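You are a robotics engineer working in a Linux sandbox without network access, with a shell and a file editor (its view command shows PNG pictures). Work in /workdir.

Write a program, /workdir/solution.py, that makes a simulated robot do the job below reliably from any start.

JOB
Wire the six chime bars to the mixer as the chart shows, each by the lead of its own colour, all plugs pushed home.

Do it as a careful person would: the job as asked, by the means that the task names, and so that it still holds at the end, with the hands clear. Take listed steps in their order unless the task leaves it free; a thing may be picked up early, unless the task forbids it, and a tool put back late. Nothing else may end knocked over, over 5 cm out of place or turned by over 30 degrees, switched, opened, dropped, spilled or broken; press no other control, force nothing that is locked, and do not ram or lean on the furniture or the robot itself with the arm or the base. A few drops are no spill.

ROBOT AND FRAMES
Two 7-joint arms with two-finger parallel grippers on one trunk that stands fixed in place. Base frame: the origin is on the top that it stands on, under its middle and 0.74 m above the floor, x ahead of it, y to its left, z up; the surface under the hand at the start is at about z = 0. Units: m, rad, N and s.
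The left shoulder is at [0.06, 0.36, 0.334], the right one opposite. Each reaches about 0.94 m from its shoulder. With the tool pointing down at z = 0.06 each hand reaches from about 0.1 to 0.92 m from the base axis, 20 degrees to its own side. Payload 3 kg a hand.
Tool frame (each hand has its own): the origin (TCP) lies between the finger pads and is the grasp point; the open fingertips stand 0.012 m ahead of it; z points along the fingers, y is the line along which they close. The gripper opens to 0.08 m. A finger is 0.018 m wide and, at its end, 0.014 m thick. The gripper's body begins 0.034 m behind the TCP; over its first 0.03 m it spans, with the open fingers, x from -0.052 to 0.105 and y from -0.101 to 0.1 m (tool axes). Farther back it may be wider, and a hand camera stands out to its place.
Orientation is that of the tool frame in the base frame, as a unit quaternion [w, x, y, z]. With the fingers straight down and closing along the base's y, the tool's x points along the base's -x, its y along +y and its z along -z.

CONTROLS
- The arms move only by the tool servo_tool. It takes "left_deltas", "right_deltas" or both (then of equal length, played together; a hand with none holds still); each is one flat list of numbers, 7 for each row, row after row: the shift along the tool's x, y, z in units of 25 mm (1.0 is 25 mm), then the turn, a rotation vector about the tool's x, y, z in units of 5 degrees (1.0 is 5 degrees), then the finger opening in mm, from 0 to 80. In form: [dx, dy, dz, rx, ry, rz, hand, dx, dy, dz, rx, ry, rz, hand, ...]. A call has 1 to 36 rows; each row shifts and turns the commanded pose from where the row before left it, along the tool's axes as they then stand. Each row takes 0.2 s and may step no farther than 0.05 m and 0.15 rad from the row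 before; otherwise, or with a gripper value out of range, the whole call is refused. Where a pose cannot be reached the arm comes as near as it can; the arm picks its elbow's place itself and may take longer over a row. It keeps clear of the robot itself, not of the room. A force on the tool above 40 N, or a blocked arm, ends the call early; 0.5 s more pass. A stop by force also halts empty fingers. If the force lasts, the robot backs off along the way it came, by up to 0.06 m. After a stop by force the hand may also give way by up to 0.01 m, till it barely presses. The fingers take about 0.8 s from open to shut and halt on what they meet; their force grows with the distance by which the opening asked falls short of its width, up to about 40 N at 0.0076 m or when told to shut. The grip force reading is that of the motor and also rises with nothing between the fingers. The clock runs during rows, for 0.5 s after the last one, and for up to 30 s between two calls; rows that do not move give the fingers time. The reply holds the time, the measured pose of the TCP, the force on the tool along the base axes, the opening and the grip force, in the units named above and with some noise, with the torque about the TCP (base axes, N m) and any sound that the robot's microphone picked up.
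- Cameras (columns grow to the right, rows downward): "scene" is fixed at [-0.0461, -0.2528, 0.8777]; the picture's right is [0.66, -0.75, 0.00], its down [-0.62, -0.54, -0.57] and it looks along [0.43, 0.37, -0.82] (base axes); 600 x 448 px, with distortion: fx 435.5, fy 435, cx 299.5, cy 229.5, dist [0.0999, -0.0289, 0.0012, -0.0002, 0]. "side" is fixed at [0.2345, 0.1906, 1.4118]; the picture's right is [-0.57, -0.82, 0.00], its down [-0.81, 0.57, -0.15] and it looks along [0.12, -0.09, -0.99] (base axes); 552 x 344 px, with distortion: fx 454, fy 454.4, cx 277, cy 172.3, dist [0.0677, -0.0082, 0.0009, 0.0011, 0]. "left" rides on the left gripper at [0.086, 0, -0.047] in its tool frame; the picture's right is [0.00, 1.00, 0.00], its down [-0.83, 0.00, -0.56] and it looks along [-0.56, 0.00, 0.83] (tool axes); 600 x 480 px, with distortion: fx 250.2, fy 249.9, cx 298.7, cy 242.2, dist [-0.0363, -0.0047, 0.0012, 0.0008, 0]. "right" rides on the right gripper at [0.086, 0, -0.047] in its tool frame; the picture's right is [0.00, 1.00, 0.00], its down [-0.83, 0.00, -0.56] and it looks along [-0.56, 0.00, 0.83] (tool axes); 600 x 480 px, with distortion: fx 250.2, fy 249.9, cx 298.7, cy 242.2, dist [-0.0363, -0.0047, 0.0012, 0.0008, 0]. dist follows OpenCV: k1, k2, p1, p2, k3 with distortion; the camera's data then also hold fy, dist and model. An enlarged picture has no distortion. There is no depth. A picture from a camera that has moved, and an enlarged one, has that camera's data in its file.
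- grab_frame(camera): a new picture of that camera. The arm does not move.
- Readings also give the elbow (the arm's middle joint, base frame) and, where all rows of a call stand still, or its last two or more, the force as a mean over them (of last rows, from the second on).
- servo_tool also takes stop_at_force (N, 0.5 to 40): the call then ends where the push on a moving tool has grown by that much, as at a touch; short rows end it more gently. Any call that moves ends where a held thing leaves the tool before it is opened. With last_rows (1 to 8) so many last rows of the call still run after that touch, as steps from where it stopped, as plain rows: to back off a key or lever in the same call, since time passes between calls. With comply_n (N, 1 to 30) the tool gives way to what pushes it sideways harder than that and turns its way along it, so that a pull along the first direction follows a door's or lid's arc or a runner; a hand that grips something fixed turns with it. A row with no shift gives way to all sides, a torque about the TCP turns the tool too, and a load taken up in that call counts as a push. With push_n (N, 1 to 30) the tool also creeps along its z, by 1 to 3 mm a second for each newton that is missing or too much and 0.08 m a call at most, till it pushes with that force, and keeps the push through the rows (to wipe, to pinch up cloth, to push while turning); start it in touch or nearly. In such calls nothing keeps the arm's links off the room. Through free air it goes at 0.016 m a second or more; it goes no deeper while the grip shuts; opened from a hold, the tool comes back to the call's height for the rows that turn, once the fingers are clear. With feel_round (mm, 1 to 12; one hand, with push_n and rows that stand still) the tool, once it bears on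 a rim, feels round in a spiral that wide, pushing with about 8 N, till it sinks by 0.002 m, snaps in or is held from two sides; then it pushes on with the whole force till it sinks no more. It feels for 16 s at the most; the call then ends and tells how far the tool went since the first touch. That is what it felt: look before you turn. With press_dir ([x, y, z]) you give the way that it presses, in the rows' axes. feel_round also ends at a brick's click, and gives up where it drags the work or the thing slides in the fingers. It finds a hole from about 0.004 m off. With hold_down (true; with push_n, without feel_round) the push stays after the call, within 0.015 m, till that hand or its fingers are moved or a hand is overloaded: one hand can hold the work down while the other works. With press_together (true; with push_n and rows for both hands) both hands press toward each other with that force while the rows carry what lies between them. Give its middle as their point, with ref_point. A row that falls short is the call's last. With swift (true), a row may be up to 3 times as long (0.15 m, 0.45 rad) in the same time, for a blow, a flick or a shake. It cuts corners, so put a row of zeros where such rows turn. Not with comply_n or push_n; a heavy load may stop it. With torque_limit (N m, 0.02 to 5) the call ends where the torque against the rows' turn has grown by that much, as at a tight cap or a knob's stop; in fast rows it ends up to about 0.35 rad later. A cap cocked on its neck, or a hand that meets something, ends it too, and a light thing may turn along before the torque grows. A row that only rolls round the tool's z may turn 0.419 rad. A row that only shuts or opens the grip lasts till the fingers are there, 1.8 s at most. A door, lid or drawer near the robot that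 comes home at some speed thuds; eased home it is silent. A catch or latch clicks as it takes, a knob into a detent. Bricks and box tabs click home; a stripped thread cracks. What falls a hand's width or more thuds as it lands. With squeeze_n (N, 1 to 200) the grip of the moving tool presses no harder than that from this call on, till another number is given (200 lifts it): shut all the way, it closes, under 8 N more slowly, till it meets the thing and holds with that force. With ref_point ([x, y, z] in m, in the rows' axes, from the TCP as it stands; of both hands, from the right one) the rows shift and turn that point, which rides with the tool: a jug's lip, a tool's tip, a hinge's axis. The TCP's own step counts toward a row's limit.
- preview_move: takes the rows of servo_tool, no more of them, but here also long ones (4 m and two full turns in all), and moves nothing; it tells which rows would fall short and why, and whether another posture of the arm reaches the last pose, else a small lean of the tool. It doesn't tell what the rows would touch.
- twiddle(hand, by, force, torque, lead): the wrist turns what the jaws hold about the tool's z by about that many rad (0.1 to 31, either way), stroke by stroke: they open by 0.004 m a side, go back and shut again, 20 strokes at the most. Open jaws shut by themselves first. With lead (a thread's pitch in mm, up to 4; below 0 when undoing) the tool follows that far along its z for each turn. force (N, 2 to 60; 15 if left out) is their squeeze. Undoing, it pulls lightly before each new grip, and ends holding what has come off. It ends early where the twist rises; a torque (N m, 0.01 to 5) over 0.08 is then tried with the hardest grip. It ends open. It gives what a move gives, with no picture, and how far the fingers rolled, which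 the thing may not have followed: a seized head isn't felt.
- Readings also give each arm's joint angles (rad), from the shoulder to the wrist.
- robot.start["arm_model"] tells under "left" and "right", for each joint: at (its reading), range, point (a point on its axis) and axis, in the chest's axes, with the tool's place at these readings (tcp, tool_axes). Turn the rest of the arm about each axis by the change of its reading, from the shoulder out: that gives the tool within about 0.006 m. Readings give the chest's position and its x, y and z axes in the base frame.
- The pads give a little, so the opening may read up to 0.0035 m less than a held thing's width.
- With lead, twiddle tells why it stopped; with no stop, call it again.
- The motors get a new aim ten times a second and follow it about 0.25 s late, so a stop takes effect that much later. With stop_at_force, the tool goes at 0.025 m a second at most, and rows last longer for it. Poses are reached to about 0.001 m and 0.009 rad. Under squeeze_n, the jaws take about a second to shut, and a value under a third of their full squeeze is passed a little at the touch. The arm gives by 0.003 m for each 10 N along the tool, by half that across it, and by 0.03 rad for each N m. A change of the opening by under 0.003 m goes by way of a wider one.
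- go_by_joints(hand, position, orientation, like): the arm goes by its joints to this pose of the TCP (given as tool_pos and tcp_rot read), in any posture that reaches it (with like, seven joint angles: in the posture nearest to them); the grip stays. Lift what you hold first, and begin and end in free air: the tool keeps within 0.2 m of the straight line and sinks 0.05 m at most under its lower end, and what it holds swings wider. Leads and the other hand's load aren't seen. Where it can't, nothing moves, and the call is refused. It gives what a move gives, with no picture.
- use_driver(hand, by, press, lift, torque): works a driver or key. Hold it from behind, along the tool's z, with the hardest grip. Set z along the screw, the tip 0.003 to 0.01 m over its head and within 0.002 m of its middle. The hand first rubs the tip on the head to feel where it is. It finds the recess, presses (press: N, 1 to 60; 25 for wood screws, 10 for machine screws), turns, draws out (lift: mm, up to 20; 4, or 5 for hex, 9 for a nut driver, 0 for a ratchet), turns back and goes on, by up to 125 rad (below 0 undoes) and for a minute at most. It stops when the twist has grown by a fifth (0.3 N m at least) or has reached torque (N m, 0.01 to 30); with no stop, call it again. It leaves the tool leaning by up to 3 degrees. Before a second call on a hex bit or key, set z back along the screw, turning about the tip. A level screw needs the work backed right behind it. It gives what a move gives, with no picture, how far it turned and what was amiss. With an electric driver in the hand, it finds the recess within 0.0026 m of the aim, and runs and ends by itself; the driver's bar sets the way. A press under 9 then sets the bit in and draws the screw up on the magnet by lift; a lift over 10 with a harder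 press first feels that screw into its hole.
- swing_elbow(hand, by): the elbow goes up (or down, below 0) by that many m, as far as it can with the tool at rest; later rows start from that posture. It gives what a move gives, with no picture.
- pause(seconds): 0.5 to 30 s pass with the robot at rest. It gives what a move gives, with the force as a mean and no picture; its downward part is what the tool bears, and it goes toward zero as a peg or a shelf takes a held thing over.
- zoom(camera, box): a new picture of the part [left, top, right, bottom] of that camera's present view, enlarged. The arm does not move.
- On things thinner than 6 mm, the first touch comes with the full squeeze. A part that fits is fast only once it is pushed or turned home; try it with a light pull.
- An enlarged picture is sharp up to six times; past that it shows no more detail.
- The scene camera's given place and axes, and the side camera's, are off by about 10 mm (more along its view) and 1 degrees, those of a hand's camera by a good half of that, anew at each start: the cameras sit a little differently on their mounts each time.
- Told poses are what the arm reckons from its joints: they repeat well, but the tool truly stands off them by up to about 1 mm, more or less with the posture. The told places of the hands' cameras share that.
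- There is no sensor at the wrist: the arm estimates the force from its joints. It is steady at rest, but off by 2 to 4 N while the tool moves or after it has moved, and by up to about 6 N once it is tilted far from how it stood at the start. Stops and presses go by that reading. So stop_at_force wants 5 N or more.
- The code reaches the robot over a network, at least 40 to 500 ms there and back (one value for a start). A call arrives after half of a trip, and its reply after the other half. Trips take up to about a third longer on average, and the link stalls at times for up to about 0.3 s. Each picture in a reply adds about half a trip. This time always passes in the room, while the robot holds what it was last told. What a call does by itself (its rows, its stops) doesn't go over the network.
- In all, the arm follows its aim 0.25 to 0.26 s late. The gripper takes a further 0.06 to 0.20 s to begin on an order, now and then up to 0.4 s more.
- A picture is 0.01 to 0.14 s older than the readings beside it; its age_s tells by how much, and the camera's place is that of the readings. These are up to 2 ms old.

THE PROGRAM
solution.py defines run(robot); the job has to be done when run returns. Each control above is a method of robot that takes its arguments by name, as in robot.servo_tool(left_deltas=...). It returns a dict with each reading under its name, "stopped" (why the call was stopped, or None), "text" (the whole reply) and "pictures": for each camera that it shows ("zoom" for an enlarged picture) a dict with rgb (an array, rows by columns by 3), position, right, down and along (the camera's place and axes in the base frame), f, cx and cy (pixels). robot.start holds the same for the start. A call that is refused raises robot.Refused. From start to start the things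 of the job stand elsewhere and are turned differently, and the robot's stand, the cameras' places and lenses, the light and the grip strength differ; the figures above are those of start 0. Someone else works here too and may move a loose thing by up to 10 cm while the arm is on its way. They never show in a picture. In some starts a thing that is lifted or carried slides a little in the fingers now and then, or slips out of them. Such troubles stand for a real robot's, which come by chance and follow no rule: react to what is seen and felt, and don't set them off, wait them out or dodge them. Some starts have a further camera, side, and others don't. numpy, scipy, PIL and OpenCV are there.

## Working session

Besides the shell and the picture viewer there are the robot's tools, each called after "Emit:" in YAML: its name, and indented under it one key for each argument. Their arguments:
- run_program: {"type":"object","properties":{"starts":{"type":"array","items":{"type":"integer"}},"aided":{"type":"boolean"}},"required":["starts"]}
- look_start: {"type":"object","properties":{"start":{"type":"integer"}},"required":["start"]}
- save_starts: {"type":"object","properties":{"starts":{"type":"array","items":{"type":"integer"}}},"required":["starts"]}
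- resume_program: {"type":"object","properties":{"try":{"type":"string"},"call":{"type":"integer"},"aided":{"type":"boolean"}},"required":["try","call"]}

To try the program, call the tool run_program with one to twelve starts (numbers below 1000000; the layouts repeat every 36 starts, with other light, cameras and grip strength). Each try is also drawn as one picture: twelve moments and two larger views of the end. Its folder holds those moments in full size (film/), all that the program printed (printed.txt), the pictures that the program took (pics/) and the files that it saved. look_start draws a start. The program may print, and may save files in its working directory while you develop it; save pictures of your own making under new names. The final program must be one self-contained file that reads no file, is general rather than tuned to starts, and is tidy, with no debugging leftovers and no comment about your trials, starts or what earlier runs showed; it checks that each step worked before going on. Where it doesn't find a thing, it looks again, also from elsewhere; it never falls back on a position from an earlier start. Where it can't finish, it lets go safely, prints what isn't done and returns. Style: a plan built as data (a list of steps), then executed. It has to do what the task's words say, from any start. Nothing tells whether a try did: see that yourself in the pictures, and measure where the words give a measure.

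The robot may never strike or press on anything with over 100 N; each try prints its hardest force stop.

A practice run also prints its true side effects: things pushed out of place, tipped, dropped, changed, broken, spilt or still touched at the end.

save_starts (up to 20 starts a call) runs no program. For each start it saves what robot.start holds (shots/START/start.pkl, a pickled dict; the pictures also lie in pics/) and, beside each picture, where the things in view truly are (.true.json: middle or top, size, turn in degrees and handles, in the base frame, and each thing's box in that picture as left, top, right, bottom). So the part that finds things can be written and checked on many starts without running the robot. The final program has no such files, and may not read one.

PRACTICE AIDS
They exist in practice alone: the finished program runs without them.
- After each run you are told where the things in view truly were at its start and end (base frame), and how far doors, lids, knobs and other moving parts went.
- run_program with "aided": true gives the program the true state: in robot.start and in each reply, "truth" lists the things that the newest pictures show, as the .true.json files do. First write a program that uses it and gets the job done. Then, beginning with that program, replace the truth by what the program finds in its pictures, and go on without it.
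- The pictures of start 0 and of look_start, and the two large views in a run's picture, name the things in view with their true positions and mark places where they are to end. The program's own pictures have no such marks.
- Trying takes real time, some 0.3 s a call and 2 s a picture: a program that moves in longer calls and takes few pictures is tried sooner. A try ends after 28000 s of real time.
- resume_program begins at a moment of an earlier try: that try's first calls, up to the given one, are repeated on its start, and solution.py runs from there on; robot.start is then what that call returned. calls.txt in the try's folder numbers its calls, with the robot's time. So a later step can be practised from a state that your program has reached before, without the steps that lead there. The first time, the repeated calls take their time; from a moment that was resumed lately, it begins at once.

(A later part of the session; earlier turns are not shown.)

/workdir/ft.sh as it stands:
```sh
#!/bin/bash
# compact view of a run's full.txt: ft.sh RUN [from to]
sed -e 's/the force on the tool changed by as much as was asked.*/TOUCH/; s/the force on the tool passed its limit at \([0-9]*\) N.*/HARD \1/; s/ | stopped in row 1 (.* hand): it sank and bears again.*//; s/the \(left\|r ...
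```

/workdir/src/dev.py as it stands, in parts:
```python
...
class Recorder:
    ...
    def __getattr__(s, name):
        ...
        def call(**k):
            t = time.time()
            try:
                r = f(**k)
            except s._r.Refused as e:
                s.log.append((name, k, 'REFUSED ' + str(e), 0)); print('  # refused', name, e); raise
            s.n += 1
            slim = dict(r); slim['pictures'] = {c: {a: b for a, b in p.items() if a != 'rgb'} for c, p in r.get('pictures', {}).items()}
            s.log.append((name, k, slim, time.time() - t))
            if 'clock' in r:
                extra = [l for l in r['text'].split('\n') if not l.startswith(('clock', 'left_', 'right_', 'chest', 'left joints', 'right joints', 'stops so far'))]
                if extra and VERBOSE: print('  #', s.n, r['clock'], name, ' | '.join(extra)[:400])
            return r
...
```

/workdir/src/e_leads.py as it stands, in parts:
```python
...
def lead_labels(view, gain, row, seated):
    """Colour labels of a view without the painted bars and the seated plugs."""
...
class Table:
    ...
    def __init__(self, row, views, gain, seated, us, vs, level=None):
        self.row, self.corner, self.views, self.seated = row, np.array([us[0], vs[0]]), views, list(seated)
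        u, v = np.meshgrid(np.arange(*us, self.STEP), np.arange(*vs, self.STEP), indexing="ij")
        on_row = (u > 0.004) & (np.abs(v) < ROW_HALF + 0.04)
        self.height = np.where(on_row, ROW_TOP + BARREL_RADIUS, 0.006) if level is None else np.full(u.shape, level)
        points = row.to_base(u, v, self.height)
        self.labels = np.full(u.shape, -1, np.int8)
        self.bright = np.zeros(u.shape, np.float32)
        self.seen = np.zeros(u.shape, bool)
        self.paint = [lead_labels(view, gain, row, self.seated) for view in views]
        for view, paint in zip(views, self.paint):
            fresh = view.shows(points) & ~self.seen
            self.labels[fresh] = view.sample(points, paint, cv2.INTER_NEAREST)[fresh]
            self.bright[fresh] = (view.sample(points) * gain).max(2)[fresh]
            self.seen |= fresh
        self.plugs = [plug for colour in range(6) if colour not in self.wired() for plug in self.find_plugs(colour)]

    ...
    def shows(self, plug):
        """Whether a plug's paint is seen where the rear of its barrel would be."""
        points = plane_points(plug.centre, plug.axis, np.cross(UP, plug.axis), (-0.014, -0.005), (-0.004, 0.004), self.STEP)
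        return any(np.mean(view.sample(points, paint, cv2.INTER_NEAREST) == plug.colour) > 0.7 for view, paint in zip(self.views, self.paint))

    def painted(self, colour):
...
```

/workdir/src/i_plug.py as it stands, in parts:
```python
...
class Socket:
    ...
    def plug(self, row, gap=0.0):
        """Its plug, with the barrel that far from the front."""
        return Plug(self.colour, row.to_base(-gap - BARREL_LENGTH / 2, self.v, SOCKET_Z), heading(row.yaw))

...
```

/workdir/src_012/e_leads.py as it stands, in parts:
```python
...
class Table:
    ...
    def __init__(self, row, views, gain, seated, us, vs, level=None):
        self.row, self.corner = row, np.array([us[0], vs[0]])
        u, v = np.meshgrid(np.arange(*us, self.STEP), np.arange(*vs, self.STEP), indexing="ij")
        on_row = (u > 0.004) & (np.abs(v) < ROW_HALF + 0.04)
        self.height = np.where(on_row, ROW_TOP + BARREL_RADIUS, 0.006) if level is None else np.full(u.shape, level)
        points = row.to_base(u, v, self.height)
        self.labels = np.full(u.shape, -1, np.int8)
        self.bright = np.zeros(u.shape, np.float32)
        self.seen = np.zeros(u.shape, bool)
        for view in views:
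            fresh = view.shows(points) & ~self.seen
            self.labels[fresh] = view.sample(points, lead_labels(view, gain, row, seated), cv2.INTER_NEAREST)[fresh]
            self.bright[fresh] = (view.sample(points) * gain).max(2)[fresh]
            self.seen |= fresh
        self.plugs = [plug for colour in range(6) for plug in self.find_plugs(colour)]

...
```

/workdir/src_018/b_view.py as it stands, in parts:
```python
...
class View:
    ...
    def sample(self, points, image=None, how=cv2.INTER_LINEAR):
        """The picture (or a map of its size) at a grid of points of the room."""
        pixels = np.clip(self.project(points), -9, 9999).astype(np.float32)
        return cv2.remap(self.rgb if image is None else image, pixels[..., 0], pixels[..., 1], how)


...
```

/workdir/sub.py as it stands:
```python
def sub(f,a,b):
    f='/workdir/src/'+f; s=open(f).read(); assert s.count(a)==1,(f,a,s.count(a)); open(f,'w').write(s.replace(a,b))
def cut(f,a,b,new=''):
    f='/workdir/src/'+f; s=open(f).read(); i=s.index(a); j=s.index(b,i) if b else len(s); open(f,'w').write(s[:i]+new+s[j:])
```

```bash
cd /workdir; ./ft.sh 026_start120 | grep -v '^   was\|  grip\| close \| held \|[0-9] seated' | cut -c1-190 | awk '/^  seated/{s=s" "$2$3; next} {if(s){print "  seen" s; s=""}; print}' | head -90; ls runs/026_start120/map*
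```

```text
  seen [1.7
  # 28 1419.9 went [0.0006, 0.0, 0.0]
  seen [2.3
  # 36 1433.4 heard: pop
  # 46 1479.4 went [0.0201, -0.0002, -0.0022] | heard: snap
  mouth [-0.  -0.3  0.2] gap -0.0035 [35.3  0.5  0.4] True
  seen [2.40.
  moves ['plug into input 1 1.5']
49 t=1483 plug input 1 right at [ -52 -187    4] pitch 0.24 cost 1.0 [0 0]
plug into input 1: the yellow plug isn't where it was seen
  seen [2.5
  moves ['rake the yellow lead 7.5', 'draw the plug out of the yellow bar 10.0']
64 t=1504 rake right at [-53   0   2] pitch 0.13 cost 2.9 [-21   0]
  # 69 1513.0 row 7 : TOUCH
  seen [2.2
  moves ['rake the yellow lead 9.9', 'draw the plug out of the yellow bar 10.0']
79 t=1525 rake left at [-46  -1   4] pitch -0.35 cost 5.1 [-30   0]
  # 85 1539.2 row 5 : TOUCH
  seen [2.60.1
  moves ['rake the yellow lead 13.0', 'draw the plug out of the yellow bar 9.3']
96 t=1556 unplug the yellow bar left at [-23 180  98] pitch -0.00 cost 0.0 [-75 237]
  # 101 1564.4 heard: pop
  moves ['plug into the yellow bar 4.0', 'move a plug of the yellow lead 7.3', 'drag the yellow cable 8.0', 'rake the yellow lead 7.0', 'rake the yellow lead 10.9']
111 t=1590 plug the yellow bar left at [-90 387   2] pitch -0.00 cost 0.0 [0 0]
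  # 128 1632.8 went [0.0275, -0.0002, 0.0012] | heard: snap
  mouth [-0.   0.1  0.4] gap -0.0006 [32.8 -0.1  0.6] True
  seen [2.0.2 [2.1 [2.10.2
  moves ['rake the yellow lead 5.9', 'draw the plug out of the yellow bar 6.7']
140 t=1647 rake left at [-32 158   7] pitch 0.13 cost 0.5 [-72   0]
  # 145 1654.3 row 6 : TOUCH
  seen [1.8
  moves ['rake the yellow lead 10.3', 'draw the plug out of the yellow bar 8.4']
155 t=1671 unplug the yellow bar left at [-23 180  98] pitch -0.00 cost 0.0 [-53 302]
  # 160 1679.5 heard: pop
  moves ['plug into the yellow bar 3.6', 'plug into input 1 1.3']
170 t=1710 plug input 1 left at [-62 177   3] pitch 0.12 cost 0.5 [0 0]
  # 187 1753.9 went [0.0128, -0.0003, 0.0005] | heard: snap
  mouth [-0.   0.2  0.3] gap -0.0014 [33.7 -0.2  0.5] True
  seen [1.5 [1.8
  moves ['plug into the yellow bar 0.0']
198 t=1767 plug the yellow bar left at [-88 403   2] pitch -0.00 cost 0.0 [0 0]
  # 216 1809.8 went [0.0269, -0.0001, 0.0007] | heard: snap
  mouth [-0.   0.1  0.3] gap -0.0011 [33.1  0.2  0.6] True
  seen [2.0.1 [0.40.1
  # 228 1842.3 went [0.0001, 0.0002, 0.0001]
  seen [0.70.1
  # 236 1855.5 heard: pop
  # 246 1892.8 went [0.0124, -0.0003, 0.0002] | heard: snap
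  mouth [-0.   0.2 -0.3] gap -0.0013 [33.5 -0.5  0.3] True
  seen [1.10.1 [0.30.4
  # 256 1921.8 went [0.0001, 0.0003, 0.0001]
  seen [0.90.1
  # 264 1935.0 heard: pop
  # 274 1971.1 went [0.0182, -0.0002, -0.0002] | heard: snap
  mouth [-0.   0.5 -0.2] gap -0.0014 [33.5 -0.1  0.1] True
  seen [0.80.1 [1.10.2
  # 284 2000.2 went [0.0001, 0.0006, 0.0005]
  seen [1.30.4
  # 292 2013.5 heard: pop
  # 302 2052.4 went [0.0294, -0.0005, -0.0023] | heard: snap
  mouth [-0.   0.5  0.4] gap -0.0022 [34.4 -0.4 -0.3] True
  seen [1.40. [1.
  # 312 2082.2 went [0.0001, 0.0001, 0.0001]
  seen [1.5
  # 320 2095.4 heard: pop
  # 330 2138.4 went [0.0183, 0.0002, 0.0005] | heard: snap
  mouth [-0.   0.5  0.1] gap -0.0018 [33.9 -0.1 -0. ] True
  seen [1.4 [1.2
  # 340 2167.1 went [0.0002, 0.0002, 0.0]
  seen [1.1
  # 348 2180.2 heard: pop
  # 358 2222.4 went [0.0126, -0.0002, -0.0001] | heard: snap
  mouth [-0.   0.2  0.3] gap -0.0019 [34.  -0.4 -0.2] True
  seen [1.5 [1.
  # 368 2251.3 went [0.0003, -0.0002, 0.0002]
  seen [1.30.3
  # 376 2264.6 heard: pop
  # 386 2296.8 went [0.0182, -0.0002, 0.0] | heard: snap
  mouth [-0.   0.7  0.3] gap -0.0023 [34.4 -0.1 -0.2] True
  seen [1.80. [2.0.6
  # 396 2325.7 went [0.0002, 0.0002, -0.0001]
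  seen [2.10.2
  # 404 2339.4 heard: pop
  # 406 2347.8 row 8 : TOUCH
  # 414 2369.2 went [0.0185, 0.0, 0.0] | heard: snap
  mouth [-0.   0.7  0.3] gap -0.0028 [34.8 -0.7 -0.3] True
  seen [2.0.1 [1.7
  # 424 2398.2 went [0.0002, 0.0001, 0.0]
  seen [1.90.1
  # 432 2411.7 heard: pop
runs/026_start120/map049.png
runs/026_start120/map064.png
runs/026_start120/map079.png
runs/026_start120/map096.png
runs/026_start120/map111.png
runs/026_start120/map140.png
runs/026_start120/map155.png
runs/026_start120/map170.png
runs/026_start120/map198.png
```

```bash
cd /workdir; python3 - <<'E'
from sub import *
f='e_leads.py'
sub(f,'''        self.row, self.corner, self.views, self.seated = row, np.array([us[0], vs[0]]), views, list(seated)
''','''        self.row, self.views, self.gain, self.seated = row, views, gain, list(seated)
        self.corner = np.array([us[0], vs[0]])
''')
sub(f,'''        self.paint = [lead_labels(view, gain, row, self.seated) for view in views]
        for view, paint in zip(views, self.paint):
            fresh = view.shows(points) & ~self.seen
            self.labels[fresh] = view.sample(points, paint, cv2.INTER_NEAREST)[fresh]
''','''        for view in views:
            fresh = view.shows(points) & ~self.seen
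            self.labels[fresh] = view.sample(points, lead_labels(view, gain, row, self.seated), cv2.INTER_NEAREST)[fresh]
''')
sub(f,'''        return any(np.mean(view.sample(points, paint, cv2.INTER_NEAREST) == plug.colour) > 0.7 for view, paint in zip(self.views, self.paint))
''','''        labels = [view.sample(points, lead_labels(view, self.gain, self.row, []), cv2.INTER_NEAREST) for view in self.views]
        return any(np.mean(patch == plug.colour) > 0.7 for patch in labels)
''')
sub('dev.py',"'chest', 'left joints'","'chest', 'head pan', 'left joints'")
E
./mk.sh
```

```text
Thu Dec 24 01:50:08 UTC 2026
```

Emit:
run_program:
  starts: [144,156,147,170,177,145,151,152,157,164,174,160]

```text
start 144: the program ran to its end; ended at 1362 s after 733 calls; force stops 1, the hardest at 40 N; side effects: none; picture: runs/027_start144/film.png
truly, at the start (base frame, m): red pickup lead middle [0.438, 0.226, 0.003]; red jack plug middle [0.434, 0.464, 0.007], turned 178.0 degrees; red jack plug middle [0.441, -0.012, 0.007], turned 176.0 degrees; orange pickup lead middle [0.296, 0.224, 0.003]; orange jack plug middle [0.295, 0.462, 0.007], turned 166.0 degrees; orange jack plug middle [0.297, -0.014, 0.007], turned 5.0 degrees; yellow pickup lead middle [0.39, 0.191, 0.003]; yellow jack plug middle [0.388, 0.427, 0.007], turned -179.0 degrees; yellow jack plug middle [0.396, -0.046, 0.007], turned -6.0 degrees; green pickup lead middle [0.369, 0.029, 0.004]; green jack plug middle [0.304, -0.198, 0.007], turned 167.0 degrees; green jack plug middle [0.42, 0.257, 0.007], turned -2.0 degrees; blue pickup lead middle [0.375, 0.056, 0.004]; blue jack plug middle [0.377, -0.181, 0.007], turned -180.0 degrees; blue jack plug middle [0.365, 0.292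, 0.007], turned -2.0 degrees; purple pickup lead middle [0.212, 0.048, 0.003]
truly, at the end (base frame, m): red pickup lead middle [0.353, 0.261, 0.02]; red jack plug middle [0.453, 0.42, 0.036], turned 94.0 degrees; red jack plug middle [0.453, 0.152, 0.036], turned -90.0 degrees; orange pickup lead middle [0.34, 0.217, 0.026]; orange jack plug middle [0.453, 0.35, 0.036], turned 92.0 degrees; orange jack plug middle [0.453, 0.082, 0.036], turned 93.0 degrees; yellow pickup lead middle [0.337, 0.218, 0.02]; yellow jack plug middle [0.453, 0.28, 0.036], turned -87.0 degrees; yellow jack plug middle [0.453, 0.187, 0.036], turned -89.0 degrees; green pickup lead middle [0.327, -0.061, 0.018]; green jack plug middle [0.453, -0.08, 0.036], turned -89.0 degrees; green jack plug middle [0.453, 0.012, 0.036], turned -90.0 degrees; blue pickup lead middle [0.341, -0.012, 0.02]; blue jack plug middle [0.453, -0.15, 0.036], turned -89.0 degrees; blue jack plug middle [0.453, 0.117, 0.036], turned 90.0 degrees; purple pickup lead middle [0.34, -0.091, 0.023]
206 plug into the red bar: the left hand didn't get down to the table
293 move a plug of the yellow lead: the fingers didn't get down beside the yellow plug
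353 plug into input 1: the fingers didn't get down beside the yellow plug
447 plug into input 6: the plug was held back on its way
731 All six leads are wired.
731 real time 1740, in calls 1665

start 156: the program ran to its end; ended at 959 s after 572 calls; force stops 0; side effects: none; picture: runs/027_start156/film.png
truly, at the start (base frame, m): red pickup lead middle [0.37, 0.224, 0.004]; red jack plug middle [0.306, 0.453, 0.007], turned -162.0 degrees; red jack plug middle [0.433, -0.006, 0.007], turned 3.0 degrees; orange pickup lead middle [0.195, -0.048, 0.003]; orange jack plug middle [0.199, 0.19, 0.007], turned 2.0 degrees; orange jack plug middle [0.182, -0.285, 0.007], turned 177.0 degrees; yellow pickup lead middle [0.414, 0.08, 0.003]; yellow jack plug middle [0.438, 0.317, 0.007], turned 169.0 degrees; yellow jack plug middle [0.393, -0.157, 0.007], turned 171.0 degrees; green pickup lead middle [0.245, 0.153, 0.003]; green jack plug middle [0.285, -0.082, 0.007], turned 20.0 degrees; green jack plug middle [0.204, 0.387, 0.007], turned 20.0 degrees; blue pickup lead middle [0.354, 0.149, 0.004]; blue jack plug middle [0.36, -0.089, 0.007], turned 2.0 degrees; blue jack plug middle [0.349, 0.387, 0.007], turned -163.0 degrees; purple pickup lead middle [0.31, 0.029, 0.003]
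truly, at the end (base frame, m): red pickup lead middle [0.379, 0.244, 0.03]; red jack plug middle [0.453, 0.419, 0.036], turned -89.0 degrees; red jack plug middle [0.453, 0.152, 0.036], turned -90.0 degrees; orange pickup lead middle [0.341, 0.213, 0.02]; orange jack plug middle [0.453, 0.35, 0.036], turned 91.0 degrees; orange jack plug middle [0.453, 0.082, 0.036], turned -90.0 degrees; yellow pickup lead middle [0.346, 0.184, 0.017]; yellow jack plug middle [0.453, 0.28, 0.036], turned -90.0 degrees; yellow jack plug middle [0.453, 0.187, 0.036], turned -90.0 degrees; green pickup lead middle [0.323, -0.04, 0.018]; green jack plug middle [0.453, -0.08, 0.036], turned 91.0 degrees; green jack plug middle [0.453, 0.012, 0.036], turned -90.0 degrees; blue pickup lead middle [0.378, 0.026, 0.027]; blue jack plug middle [0.453, -0.15, 0.036], turned 89.0 degrees; blue jack plug middle [0.453, 0.117, 0.036], turned 90.0 degrees; purple pickup lead middle [0.341, -0.09, 0.017]
571 All six leads are wired.
571 real time 1471, in calls 1414

start 147: the program ran to its end; ended at 1132 s after 595 calls; force stops 1, the hardest at 40 N; side effects: none; picture: runs/027_start147/film.png
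truly, at the start (base frame, m): red pickup lead middle [0.315, -0.179, 0.003]; red jack plug middle [0.316, 0.059, 0.007], turned 177.0 degrees; red jack plug middle [0.314, -0.417, 0.007], turned 175.0 degrees; orange pickup lead middle [0.178, -0.144, 0.003]; orange jack plug middle [0.167, 0.094, 0.007], turned 168.0 degrees; orange jack plug middle [0.189, -0.382, 0.007], turned 7.0 degrees; yellow pickup lead middle [0.399, -0.182, 0.003]; yellow jack plug middle [0.389, 0.056, 0.007], turned 180.0 degrees; yellow jack plug middle [0.409, -0.42, 0.007], turned 176.0 degrees; green pickup lead middle [0.287, -0.28, 0.003]; green jack plug middle [0.295, -0.518, 0.007], turned 13.0 degrees; green jack plug middle [0.28, -0.042, 0.007], turned 7.0 degrees; blue pickup lead middle [0.354, -0.162, 0.003]; blue jack plug middle [0.354, -0.4, 0.007], turned 14.0 degrees; blue jack plug middle [0.354, 0.076, 0.007], turned 173.0 degrees; purple pickup lead middle [0.247, -0.08, 0.003]
truly, at the end (base frame, m): red pickup lead middle [0.34, 0.04, 0.021]; red jack plug middle [0.453, 0.17, 0.036], turned -81.0 degrees; red jack plug middle [0.451, -0.097, 0.036], turned -90.0 degrees; orange pickup lead middle [0.339, -0.036, 0.023]; orange jack plug middle [0.453, 0.1, 0.036], turned -90.0 degrees; orange jack plug middle [0.453, -0.168, 0.036], turned -89.0 degrees; yellow pickup lead middle [0.33, -0.035, 0.016]; yellow jack plug middle [0.453, 0.03, 0.036], turned -88.0 degrees; yellow jack plug middle [0.453, -0.063, 0.036], turned -90.0 degrees; green pickup lead middle [0.326, -0.297, 0.018]; green jack plug middle [0.453, -0.33, 0.036], turned -90.0 degrees; green jack plug middle [0.453, -0.237, 0.036], turned -87.0 degrees; blue pickup lead middle [0.348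, -0.253, 0.018]; blue jack plug middle [0.453, -0.4, 0.036], turned 90.0 degrees; blue jack plug middle [0.453, -0.133, 0.036], turned -84.0 degrees; purple pickup lead middle [0.339, -0.339, 0.024]
454 plug into input 5: the plug was held back on its way
594 All six leads are wired.
594 real time 1438, in calls 1377

start 170: the program ran to its end; ended at 1085 s after 592 calls; force stops 0; side effects: none; picture: runs/027_start170/film.png
truly, at the start (base frame, m): red pickup lead middle [0.317, -0.104, 0.003]; red jack plug middle [0.315, 0.134, 0.007], turned 178.0 degrees; red jack plug middle [0.319, -0.342, 0.007], turned 176.0 degrees; orange pickup lead middle [0.181, -0.023, 0.003]; orange jack plug middle [0.152, 0.213, 0.007], turned 173.0 degrees; orange jack plug middle [0.21, -0.259, 0.007], turned 12.0 degrees; yellow pickup lead middle [0.4, 0.019, 0.003]; yellow jack plug middle [0.363, 0.251, 0.007], turned 127.0 degrees; yellow jack plug middle [0.418, -0.214, 0.007], turned 1.0 degrees; green pickup lead middle [0.282, -0.173, 0.003]; green jack plug middle [0.286, -0.411, 0.007], turned 11.0 degrees; green jack plug middle [0.279, 0.064, 0.007], turned 14.0 degrees; blue pickup lead middle [0.382, -0.016, 0.004]; blue jack plug middle [0.363, -0.253, 0.007], turned 0.0 degrees; blue jack plug middle [0.437, 0.214, 0.007], turned 161.0 degrees; purple pickup lead middle [0.26, -0.069, 0.003]
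truly, at the end (base frame, m): red pickup lead middle [0.361, 0.077, 0.018]; red jack plug middle [0.453, 0.22, 0.036], turned -100.0 degrees; red jack plug middle [0.453, -0.048, 0.036], turned -89.0 degrees; orange pickup lead middle [0.341, 0.013, 0.018]; orange jack plug middle [0.453, 0.15, 0.036], turned -87.0 degrees; orange jack plug middle [0.453, -0.118, 0.036], turned -87.0 degrees; yellow pickup lead middle [0.397, -0.015, 0.021]; yellow jack plug middle [0.453, 0.08, 0.036], turned 89.0 degrees; yellow jack plug middle [0.453, -0.013, 0.036], turned 90.0 degrees; green pickup lead middle [0.341, -0.207, 0.017]; green jack plug middle [0.453, -0.28, 0.036], turned -87.0 degrees; green jack plug middle [0.453, -0.187, 0.036], turned -89.0 degrees; blue pickup lead middle [0.343, -0.208, 0.017]; blue jack plug middle [0.453, -0.35, 0.036], turned 92.0 degrees; blue jack plug middle [0.453, -0.082, 0.036], turned 89.0 degrees; purple pickup lead middle [0.341, -0.29, 0.019]
362 plug into the green bar: the left hand didn't get over the green plug
590 All six leads are wired.
590 real time 1342, in calls 1279

start 177: the program ran to its end; ended at 966 s after 557 calls; force stops 0; side effects: none; picture: runs/027_start177/film.png
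truly, at the start (base frame, m): red pickup lead middle [0.316, 0.026, 0.003]; red jack plug middle [0.314, 0.264, 0.007], turned 178.0 degrees; red jack plug middle [0.318, -0.212, 0.007], turned 175.0 degrees; orange pickup lead middle [0.192, -0.196, 0.003]; orange jack plug middle [0.152, 0.037, 0.007], turned 16.0 degrees; orange jack plug middle [0.201, -0.434, 0.007], turned 179.0 degrees; yellow pickup lead middle [0.421, -0.046, 0.003]; yellow jack plug middle [0.416, 0.192, 0.007], turned 179.0 degrees; yellow jack plug middle [0.427, -0.284, 0.007], turned 175.0 degrees; green pickup lead middle [0.273, -0.188, 0.003]; green jack plug middle [0.272, -0.426, 0.007], turned 11.0 degrees; green jack plug middle [0.275, 0.049, 0.007], turned 5.0 degrees; blue pickup lead middle [0.365, -0.031, 0.003]; blue jack plug middle [0.362, -0.269, 0.007], turned 12.0 degrees; blue jack plug middle [0.369, 0.207, 0.007], turned 171.0 degrees; purple pickup lead middle [0.217, -0.083, 0.003]
truly, at the end (base frame, m): red pickup lead middle [0.341, 0.09, 0.018]; red jack plug middle [0.453, 0.22, 0.036], turned -88.0 degrees; red jack plug middle [0.453, -0.047, 0.036], turned -87.0 degrees; orange pickup lead middle [0.341, 0.02, 0.024]; orange jack plug middle [0.453, 0.15, 0.036], turned -87.0 degrees; orange jack plug middle [0.453, -0.118, 0.036], turned 93.0 degrees; yellow pickup lead middle [0.345, -0.012, 0.016]; yellow jack plug middle [0.453, 0.08, 0.036], turned 88.0 degrees; yellow jack plug middle [0.453, -0.013, 0.036], turned -90.0 degrees; green pickup lead middle [0.323, -0.24, 0.018]; green jack plug middle [0.453, -0.28, 0.036], turned -91.0 degrees; green jack plug middle [0.453, -0.187, 0.036], turned -90.0 degrees; blue pickup lead middle [0.352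, -0.196, 0.017]; blue jack plug middle [0.453, -0.35, 0.036], turned -90.0 degrees; blue jack plug middle [0.453, -0.082, 0.036], turned -92.0 degrees; purple pickup lead middle [0.34, -0.29, 0.024]
557 All six leads are wired.
557 real time 1271, in calls 1216

start 145: the program ran to its end; ended at 966 s after 571 calls; force stops 0; side effects: none; picture: runs/027_start145/film.png
truly, at the start (base frame, m): red pickup lead middle [0.281, 0.153, 0.003]; red jack plug middle [0.231, 0.381, 0.007], turned 5.0 degrees; red jack plug middle [0.307, -0.077, 0.007], turned 171.0 degrees; orange pickup lead middle [0.157, 0.008, 0.003]; orange jack plug middle [0.159, 0.246, 0.007], turned 165.0 degrees; orange jack plug middle [0.155, -0.23, 0.007], turned 4.0 degrees; yellow pickup lead middle [0.357, -0.014, 0.003]; yellow jack plug middle [0.332, 0.22, 0.007], turned 178.0 degrees; yellow jack plug middle [0.371, -0.249, 0.007], turned -4.0 degrees; green pickup lead middle [0.262, 0.023, 0.004]; green jack plug middle [0.248, -0.215, 0.007], turned -180.0 degrees; green jack plug middle [0.308, 0.256, 0.007], turned -21.0 degrees; blue pickup lead middle [0.35, 0.075, 0.004]; blue jack plug middle [0.306, -0.158, 0.007], turned -5.0 degrees; blue jack plug middle [0.398, 0.308, 0.007], turned 172.0 degrees; purple pickup lead middle [0.203, 0.09, 0.003]
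truly, at the end (base frame, m): red pickup lead middle [0.292, 0.232, 0.016]; red jack plug middle [0.403, 0.37, 0.036], turned -89.0 degrees; red jack plug middle [0.403, 0.103, 0.036], turned -91.0 degrees; orange pickup lead middle [0.291, 0.164, 0.017]; orange jack plug middle [0.403, 0.3, 0.036], turned -81.0 degrees; orange jack plug middle [0.403, 0.032, 0.036], turned -92.0 degrees; yellow pickup lead middle [0.319, 0.115, 0.018]; yellow jack plug middle [0.403, 0.23, 0.036], turned 89.0 degrees; yellow jack plug middle [0.403, 0.137, 0.036], turned -91.0 degrees; green pickup lead middle [0.274, -0.089, 0.018]; green jack plug middle [0.403, -0.13, 0.036], turned 90.0 degrees; green jack plug middle [0.403, -0.037, 0.036], turned 90.0 degrees; blue pickup lead middle [0.316, -0.032, 0.02]; blue jack plug middle [0.403, -0.2, 0.036], turned -91.0 degrees; blue jack plug middle [0.403, 0.068, 0.036], turned 90.0 degrees; purple pickup lead middle [0.289, -0.14, 0.025]
371 drag the green cable: the fingers didn't get the green cable
571 All six leads are wired.
571 real time 1351, in calls 1295

start 151: the program ran to its end; ended at 1003 s after 600 calls; force stops 0; side effects: none; picture: runs/027_start151/film.png
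truly, at the start (base frame, m): red pickup lead middle [0.377, 0.21, 0.003]; red jack plug middle [0.543, 0.38, 0.007], turned 133.0 degrees; red jack plug middle [0.211, 0.039, 0.007], turned 131.0 degrees; orange pickup lead middle [0.324, 0.341, 0.003]; orange jack plug middle [0.493, 0.508, 0.007], turned 120.0 degrees; orange jack plug middle [0.155, 0.173, 0.007], turned -41.0 degrees; yellow pickup lead middle [0.391, 0.097, 0.003]; yellow jack plug middle [0.564, 0.261, 0.007], turned 131.0 degrees; yellow jack plug middle [0.218, -0.066, 0.007], turned 127.0 degrees; green pickup lead middle [0.332, 0.216, 0.003]; green jack plug middle [0.164, 0.048, 0.007], turned -34.0 degrees; green jack plug middle [0.501, 0.385, 0.007], turned -40.0 degrees; blue pickup lead middle [0.321, 0.096, 0.003]; blue jack plug middle [0.155, -0.075, 0.007], turned -31.0 degrees; blue jack plug middle [0.486, 0.268, 0.007], turned 128.0 degrees; purple pickup lead middle [0.273, 0.236, 0.003]
truly, at the end (base frame, m): red pickup lead middle [0.514, 0.312, 0.021]; red jack plug middle [0.688, 0.33, 0.036], turned -135.0 degrees; red jack plug middle [0.499, 0.141, 0.036], turned 48.0 degrees; orange pickup lead middle [0.462, 0.265, 0.019]; orange jack plug middle [0.638, 0.281, 0.036], turned -134.0 degrees; orange jack plug middle [0.449, 0.092, 0.036], turned -137.0 degrees; yellow pickup lead middle [0.473, 0.283, 0.017]; yellow jack plug middle [0.589, 0.231, 0.036], turned -134.0 degrees; yellow jack plug middle [0.524, 0.166, 0.036], turned -135.0 degrees; green pickup lead middle [0.272, 0.096, 0.017]; green jack plug middle [0.334, -0.023, 0.036], turned -136.0 degrees; green jack plug middle [0.4, 0.042, 0.036], turned -134.0 degrees; blue pickup lead middle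 [0.301, 0.1, 0.015]; blue jack plug middle [0.285, -0.073, 0.036], turned 49.0 degrees; blue jack plug middle [0.474, 0.116, 0.036], turned -134.0 degrees; purple pickup lead middle [0.248, 0.05, 0.022]
354 plug into the green bar: the left hand didn't get over the green plug
600 All six leads are wired.
600 real time 1264, in calls 1197

start 152: the program ran to its end; ended at 1168 s after 654 calls; force stops 0; side effects: none; picture: runs/027_start152/film.png
truly, at the start (base frame, m): red pickup lead middle [0.499, 0.18, 0.003]; red jack plug middle [0.666, 0.35, 0.007], turned 133.0 degrees; red jack plug middle [0.332, 0.01, 0.007], turned 131.0 degrees; orange pickup lead middle [0.329, 0.362, 0.003]; orange jack plug middle [0.501, 0.527, 0.007], turned 119.0 degrees; orange jack plug middle [0.157, 0.197, 0.007], turned -41.0 degrees; yellow pickup lead middle [0.407, 0.129, 0.003]; yellow jack plug middle [0.577, 0.296, 0.007], turned 132.0 degrees; yellow jack plug middle [0.238, -0.038, 0.007], turned 128.0 degrees; green pickup lead middle [0.351, 0.24, 0.003]; green jack plug middle [0.185, 0.069, 0.007], turned -33.0 degrees; green jack plug middle [0.517, 0.41, 0.007], turned -39.0 degrees; blue pickup lead middle [0.318, 0.086, 0.003]; blue jack plug middle [0.149, -0.082, 0.007], turned -33.0 degrees; blue jack plug middle [0.486, 0.254, 0.007], turned 127.0 degrees; purple pickup lead middle [0.264, 0.243, 0.003]
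truly, at the end (base frame, m): red pickup lead middle [0.514, 0.314, 0.016]; red jack plug middle [0.688, 0.33, 0.036], turned 41.0 degrees; red jack plug middle [0.499, 0.141, 0.036], turned -138.0 degrees; orange pickup lead middle [0.463, 0.265, 0.021]; orange jack plug middle [0.638, 0.281, 0.036], turned -127.0 degrees; orange jack plug middle [0.449, 0.092, 0.036], turned 42.0 degrees; yellow pickup lead middle [0.448, 0.253, 0.017]; yellow jack plug middle [0.589, 0.231, 0.036], turned 45.0 degrees; yellow jack plug middle [0.524, 0.166, 0.036], turned -139.0 degrees; green pickup lead middle [0.287, 0.11, 0.017]; green jack plug middle [0.334, -0.023, 0.036], turned 45.0 degrees; green jack plug middle [0.4, 0.042, 0.036], turned 45.0 degrees; blue pickup lead middle [0.297, 0.09, 0.021]; blue jack plug middle [0.285, -0.073, 0.036], turned 46.0 degrees; blue jack plug middle [0.474, 0.116, 0.036], turned 45.0 degrees; purple pickup lead middle [0.246, 0.049, 0.022]
255 move a plug of the blue lead: the fingers didn't get down beside the blue plug
313 plug into input 3: the fingers didn't get down beside the blue plug
330 plug into input 3: the fingers didn't get down beside the blue plug
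579 plug into input 4: the left hand didn't get to [0.32 0.36 0.17]
654 All six leads are wired.
654 real time 1460, in calls 1394

start 157: the program ran to its end; ended at 1381 s after 726 calls; force stops 0; side effects: none; picture: runs/027_start157/film.png
truly, at the start (base frame, m): red pickup lead middle [0.354, -0.076, 0.004]; red jack plug middle [0.372, 0.161, 0.007], turned 178.0 degrees; red jack plug middle [0.345, -0.314, 0.007], turned -2.0 degrees; orange pickup lead middle [0.138, 0.003, 0.003]; orange jack plug middle [0.158, 0.24, 0.007], turned 161.0 degrees; orange jack plug middle [0.119, -0.234, 0.007], turned 0.0 degrees; yellow pickup lead middle [0.348, 0.114, 0.003]; yellow jack plug middle [0.303, 0.347, 0.007], turned -174.0 degrees; yellow jack plug middle [0.386, -0.12, 0.007], turned 180.0 degrees; green pickup lead middle [0.254, -0.034, 0.003]; green jack plug middle [0.268, -0.272, 0.007], turned 15.0 degrees; green jack plug middle [0.24, 0.203, 0.007], turned 9.0 degrees; blue pickup lead middle [0.394, -0.055, 0.003]; blue jack plug middle [0.392, -0.293, 0.007], turned 96.0 degrees; blue jack plug middle [0.396, 0.183, 0.007], turned 154.0 degrees; purple pickup lead middle [0.201, 0.061, 0.003]
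truly, at the end (base frame, m): red pickup lead middle [0.305, 0.169, 0.019]; red jack plug middle [0.403, 0.32, 0.036], turned 90.0 degrees; red jack plug middle [0.403, 0.053, 0.036], turned 89.0 degrees; orange pickup lead middle [0.291, 0.11, 0.023]; orange jack plug middle [0.403, 0.25, 0.036], turned -89.0 degrees; orange jack plug middle [0.403, -0.017, 0.036], turned 94.0 degrees; yellow pickup lead middle [0.276, 0.146, 0.018]; yellow jack plug middle [0.403, 0.18, 0.036], turned 88.0 degrees; yellow jack plug middle [0.403, 0.088, 0.036], turned -91.0 degrees; green pickup lead middle [0.274, -0.142, 0.018]; green jack plug middle [0.403, -0.18, 0.036], turned 91.0 degrees; green jack plug middle [0.403, -0.088, 0.036], turned 91.0 degrees; blue pickup lead middle [0.292, -0.11, 0.016]; blue jack plug middle [0.403, -0.25, 0.036], turned 93.0 degrees; blue jack plug middle [0.403, 0.018, 0.036], turned -83.0 degrees; purple pickup lead middle [0.291, -0.19, 0.017]
200 move a plug of the red lead: the plug was held back on its way
723 All six leads are wired.
723 real time 1691, in calls 1615

start 164: the program ran to its end; ended at 1453 s after 758 calls; force stops 0; side effects: none; picture: runs/027_start164/film.png
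truly, at the start (base frame, m): red pickup lead middle [0.268, -0.038, 0.003]; red jack plug middle [0.268, 0.2, 0.007], turned 177.0 degrees; red jack plug middle [0.268, -0.276, 0.007], turned 173.0 degrees; orange pickup lead middle [0.13, 0.026, 0.003]; orange jack plug middle [0.152, 0.263, 0.007], turned 160.0 degrees; orange jack plug middle [0.108, -0.211, 0.007], turned 0.0 degrees; yellow pickup lead middle [0.373, -0.143, 0.003]; yellow jack plug middle [0.36, 0.094, 0.007], turned 10.0 degrees; yellow jack plug middle [0.362, -0.381, 0.007], turned 176.0 degrees; green pickup lead middle [0.221, -0.155, 0.004]; green jack plug middle [0.185, -0.389, 0.007], turned 175.0 degrees; green jack plug middle [0.315, 0.058, 0.007], turned -55.0 degrees; blue pickup lead middle [0.397, 0.053, 0.003]; blue jack plug middle [0.401, -0.185, 0.007], turned 13.0 degrees; blue jack plug middle [0.393, 0.291, 0.007], turned 172.0 degrees; purple pickup lead middle [0.218, -0.014, 0.005]
truly, at the end (base frame, m): red pickup lead middle [0.295, 0.125, 0.019]; red jack plug middle [0.403, 0.27, 0.036], turned -90.0 degrees; red jack plug middle [0.403, 0.003, 0.036], turned -90.0 degrees; orange pickup lead middle [0.29, 0.064, 0.019]; orange jack plug middle [0.403, 0.2, 0.036], turned -87.0 degrees; orange jack plug middle [0.403, -0.068, 0.036], turned -90.0 degrees; yellow pickup lead middle [0.296, 0.044, 0.017]; yellow jack plug middle [0.403, 0.13, 0.036], turned -90.0 degrees; yellow jack plug middle [0.403, 0.037, 0.036], turned 92.0 degrees; green pickup lead middle [0.273, -0.18, 0.02]; green jack plug middle [0.403, -0.23, 0.036], turned 90.0 degrees; green jack plug middle [0.403, -0.137, 0.036], turned 90.0 degrees; blue pickup lead middle [0.297, -0.149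, 0.017]; blue jack plug middle [0.403, -0.3, 0.036], turned -90.0 degrees; blue jack plug middle [0.403, -0.033, 0.036], turned 83.0 degrees; purple pickup lead middle [0.293, -0.242, 0.028]
521 move a plug of the purple lead: the plug was held back on its way
544 move a plug of the purple lead: the plug was held back on its way
567 move a plug of the purple lead: the plug was held back on its way
758 All six leads are wired.
758 real time 1823, in calls 1749

start 174: the program ran to its end; ended at 1093 s after 621 calls; force stops 0; side effects: none; picture: runs/027_start174/film.png
truly, at the start (base frame, m): red pickup lead middle [0.354, 0.067, 0.006]; red jack plug middle [0.314, 0.298, 0.007], turned 2.0 degrees; red jack plug middle [0.367, -0.161, 0.007], turned 176.0 degrees; orange pickup lead middle [0.131, 0.014, 0.003]; orange jack plug middle [0.133, 0.252, 0.007], turned 165.0 degrees; orange jack plug middle [0.129, -0.224, 0.007], turned 4.0 degrees; yellow pickup lead middle [0.381, -0.135, 0.003]; yellow jack plug middle [0.395, 0.102, 0.007], turned 170.0 degrees; yellow jack plug middle [0.367, -0.373, 0.007], turned 173.0 degrees; green pickup lead middle [0.237, -0.031, 0.003]; green jack plug middle [0.23, -0.269, 0.007], turned 10.0 degrees; green jack plug middle [0.245, 0.207, 0.007], turned 4.0 degrees; blue pickup lead middle [0.347, 0.013, 0.003]; blue jack plug middle [0.308, -0.222, 0.007], turned -9.0 degrees; blue jack plug middle [0.383, 0.248, 0.007], turned 176.0 degrees; purple pickup lead middle [0.174, 0.029, 0.003]
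truly, at the end (base frame, m): red pickup lead middle [0.322, 0.096, 0.027]; red jack plug middle [0.403, 0.27, 0.036], turned 90.0 degrees; red jack plug middle [0.403, 0.002, 0.036], turned 92.0 degrees; orange pickup lead middle [0.291, 0.063, 0.019]; orange jack plug middle [0.403, 0.2, 0.036], turned -92.0 degrees; orange jack plug middle [0.403, -0.067, 0.036], turned -93.0 degrees; yellow pickup lead middle [0.342, 0.043, 0.015]; yellow jack plug middle [0.403, 0.13, 0.036], turned 90.0 degrees; yellow jack plug middle [0.403, 0.038, 0.036], turned -87.0 degrees; green pickup lead middle [0.275, -0.198, 0.016]; green jack plug middle [0.403, -0.23, 0.036], turned -92.0 degrees; green jack plug middle [0.403, -0.138, 0.036], turned -89.0 degrees; blue pickup lead middle [0.299, -0.149, 0.016]; blue jack plug middle [0.403, -0.3, 0.036], turned -92.0 degrees; blue jack plug middle [0.403, -0.032, 0.036], turned -90.0 degrees; purple pickup lead middle [0.29, -0.238, 0.022]
446 plug into the purple bar: no room for the fingers at the purple plug
619 All six leads are wired.
619 real time 1409, in calls 1348

start 160: the program ran to its end; ended at 946 s after 571 calls; force stops 0; side effects: none; picture: runs/027_start160/film.png
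truly, at the start (base frame, m): red pickup lead middle [0.433, -0.197, 0.003]; red jack plug middle [0.45, 0.041, 0.007], turned 173.0 degrees; red jack plug middle [0.417, -0.434, 0.007], turned 171.0 degrees; orange pickup lead middle [0.209, 0.014, 0.003]; orange jack plug middle [0.237, 0.25, 0.007], turned 104.0 degrees; orange jack plug middle [0.178, -0.22, 0.007], turned 171.0 degrees; yellow pickup lead middle [0.427, -0.044, 0.003]; yellow jack plug middle [0.447, 0.193, 0.007], turned 172.0 degrees; yellow jack plug middle [0.408, -0.281, 0.007], turned 169.0 degrees; green pickup lead middle [0.294, 0.011, 0.003]; green jack plug middle [0.28, -0.227, 0.007], turned 8.0 degrees; green jack plug middle [0.308, 0.249, 0.007], turned 2.0 degrees; blue pickup lead middle [0.318, -0.162, 0.003]; blue jack plug middle [0.304, -0.4, 0.007], turned 10.0 degrees; blue jack plug middle [0.332, 0.075, 0.007], turned 168.0 degrees; purple pickup lead middle [0.215, -0.123, 0.004]
truly, at the end (base frame, m): red pickup lead middle [0.341, 0.083, 0.015]; red jack plug middle [0.453, 0.22, 0.036], turned 87.0 degrees; red jack plug middle [0.453, -0.047, 0.036], turned -91.0 degrees; orange pickup lead middle [0.352, -0.007, 0.024]; orange jack plug middle [0.453, 0.15, 0.036], turned -88.0 degrees; orange jack plug middle [0.453, -0.118, 0.036], turned -90.0 degrees; yellow pickup lead middle [0.325, 0.035, 0.016]; yellow jack plug middle [0.453, 0.08, 0.036], turned 84.0 degrees; yellow jack plug middle [0.453, -0.013, 0.036], turned -90.0 degrees; green pickup lead middle [0.343, -0.207, 0.014]; green jack plug middle [0.453, -0.28, 0.036], turned 90.0 degrees; green jack plug middle [0.453, -0.188, 0.036], turned -91.0 degrees; blue pickup lead middle [0.365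, -0.21, 0.014]; blue jack plug middle [0.453, -0.35, 0.036], turned -82.0 degrees; blue jack plug middle [0.453, -0.083, 0.036], turned -90.0 degrees; purple pickup lead middle [0.365, -0.255, 0.025]
130 plug into input 2: the right hand didn't get over the red plug
570 All six leads are wired.
570 real time 1268, in calls 1211
```

```bash
cd /workdir; ls; wc -l src/*; cat ft.sh mk.sh
```

```text
__pycache__
cal1.py
cases.pkl
dc.py
dm.py
ev1.pkl
exp
ft.sh
lg.py
lib.py
mk.sh
mkres.py
mont.py
pic_at.py
pics
py
rows.pkl
runs
shots
solution.py
src
src_012
src_013
src_018
start0
sub.py
view
vis.py
   120 src/a_head.py
   105 src/b_view.py
   197 src/c_arm.py
   142 src/d_row.py
    64 src/dev.py
   272 src/e_leads.py
   142 src/f_scene.py
   225 src/g_room.py
   149 src/h_sort.py
   317 src/i_plug.py
   226 src/j_plan.py
  1959 total
#!/bin/bash
# compact view of a run's full.txt: ft.sh RUN [from to]
sed -e 's/the force on the tool changed by as much as was asked.*/TOUCH/; s/the force on the tool passed its limit at \([0-9]*\) N.*/HARD \1/; s/ | stopped in row 1 (.* hand): it sank and bears again.*//; s/the \(left\|right\) tool went since the first touch:/went/; s/servo_tool //; s/stopped in row/row/; s/(\(left\|right\) hand)//; s/; the commanded pose.*//' /workdir/runs/$1/full.txt | awk -v a=${2:-0} -v b=${3:-99999} '{ if ($1=="#") n=$2; else if ($1 ~ /^[0-9]+$/) n=$1; if (n>=a && n<=b) print }' | cut -c1-200
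#!/bin/bash
cd /workdir; cat src/[a-z]_*.py "$@" src/dev.py > solution.py; python3 -m py_compile solution.py && date
```

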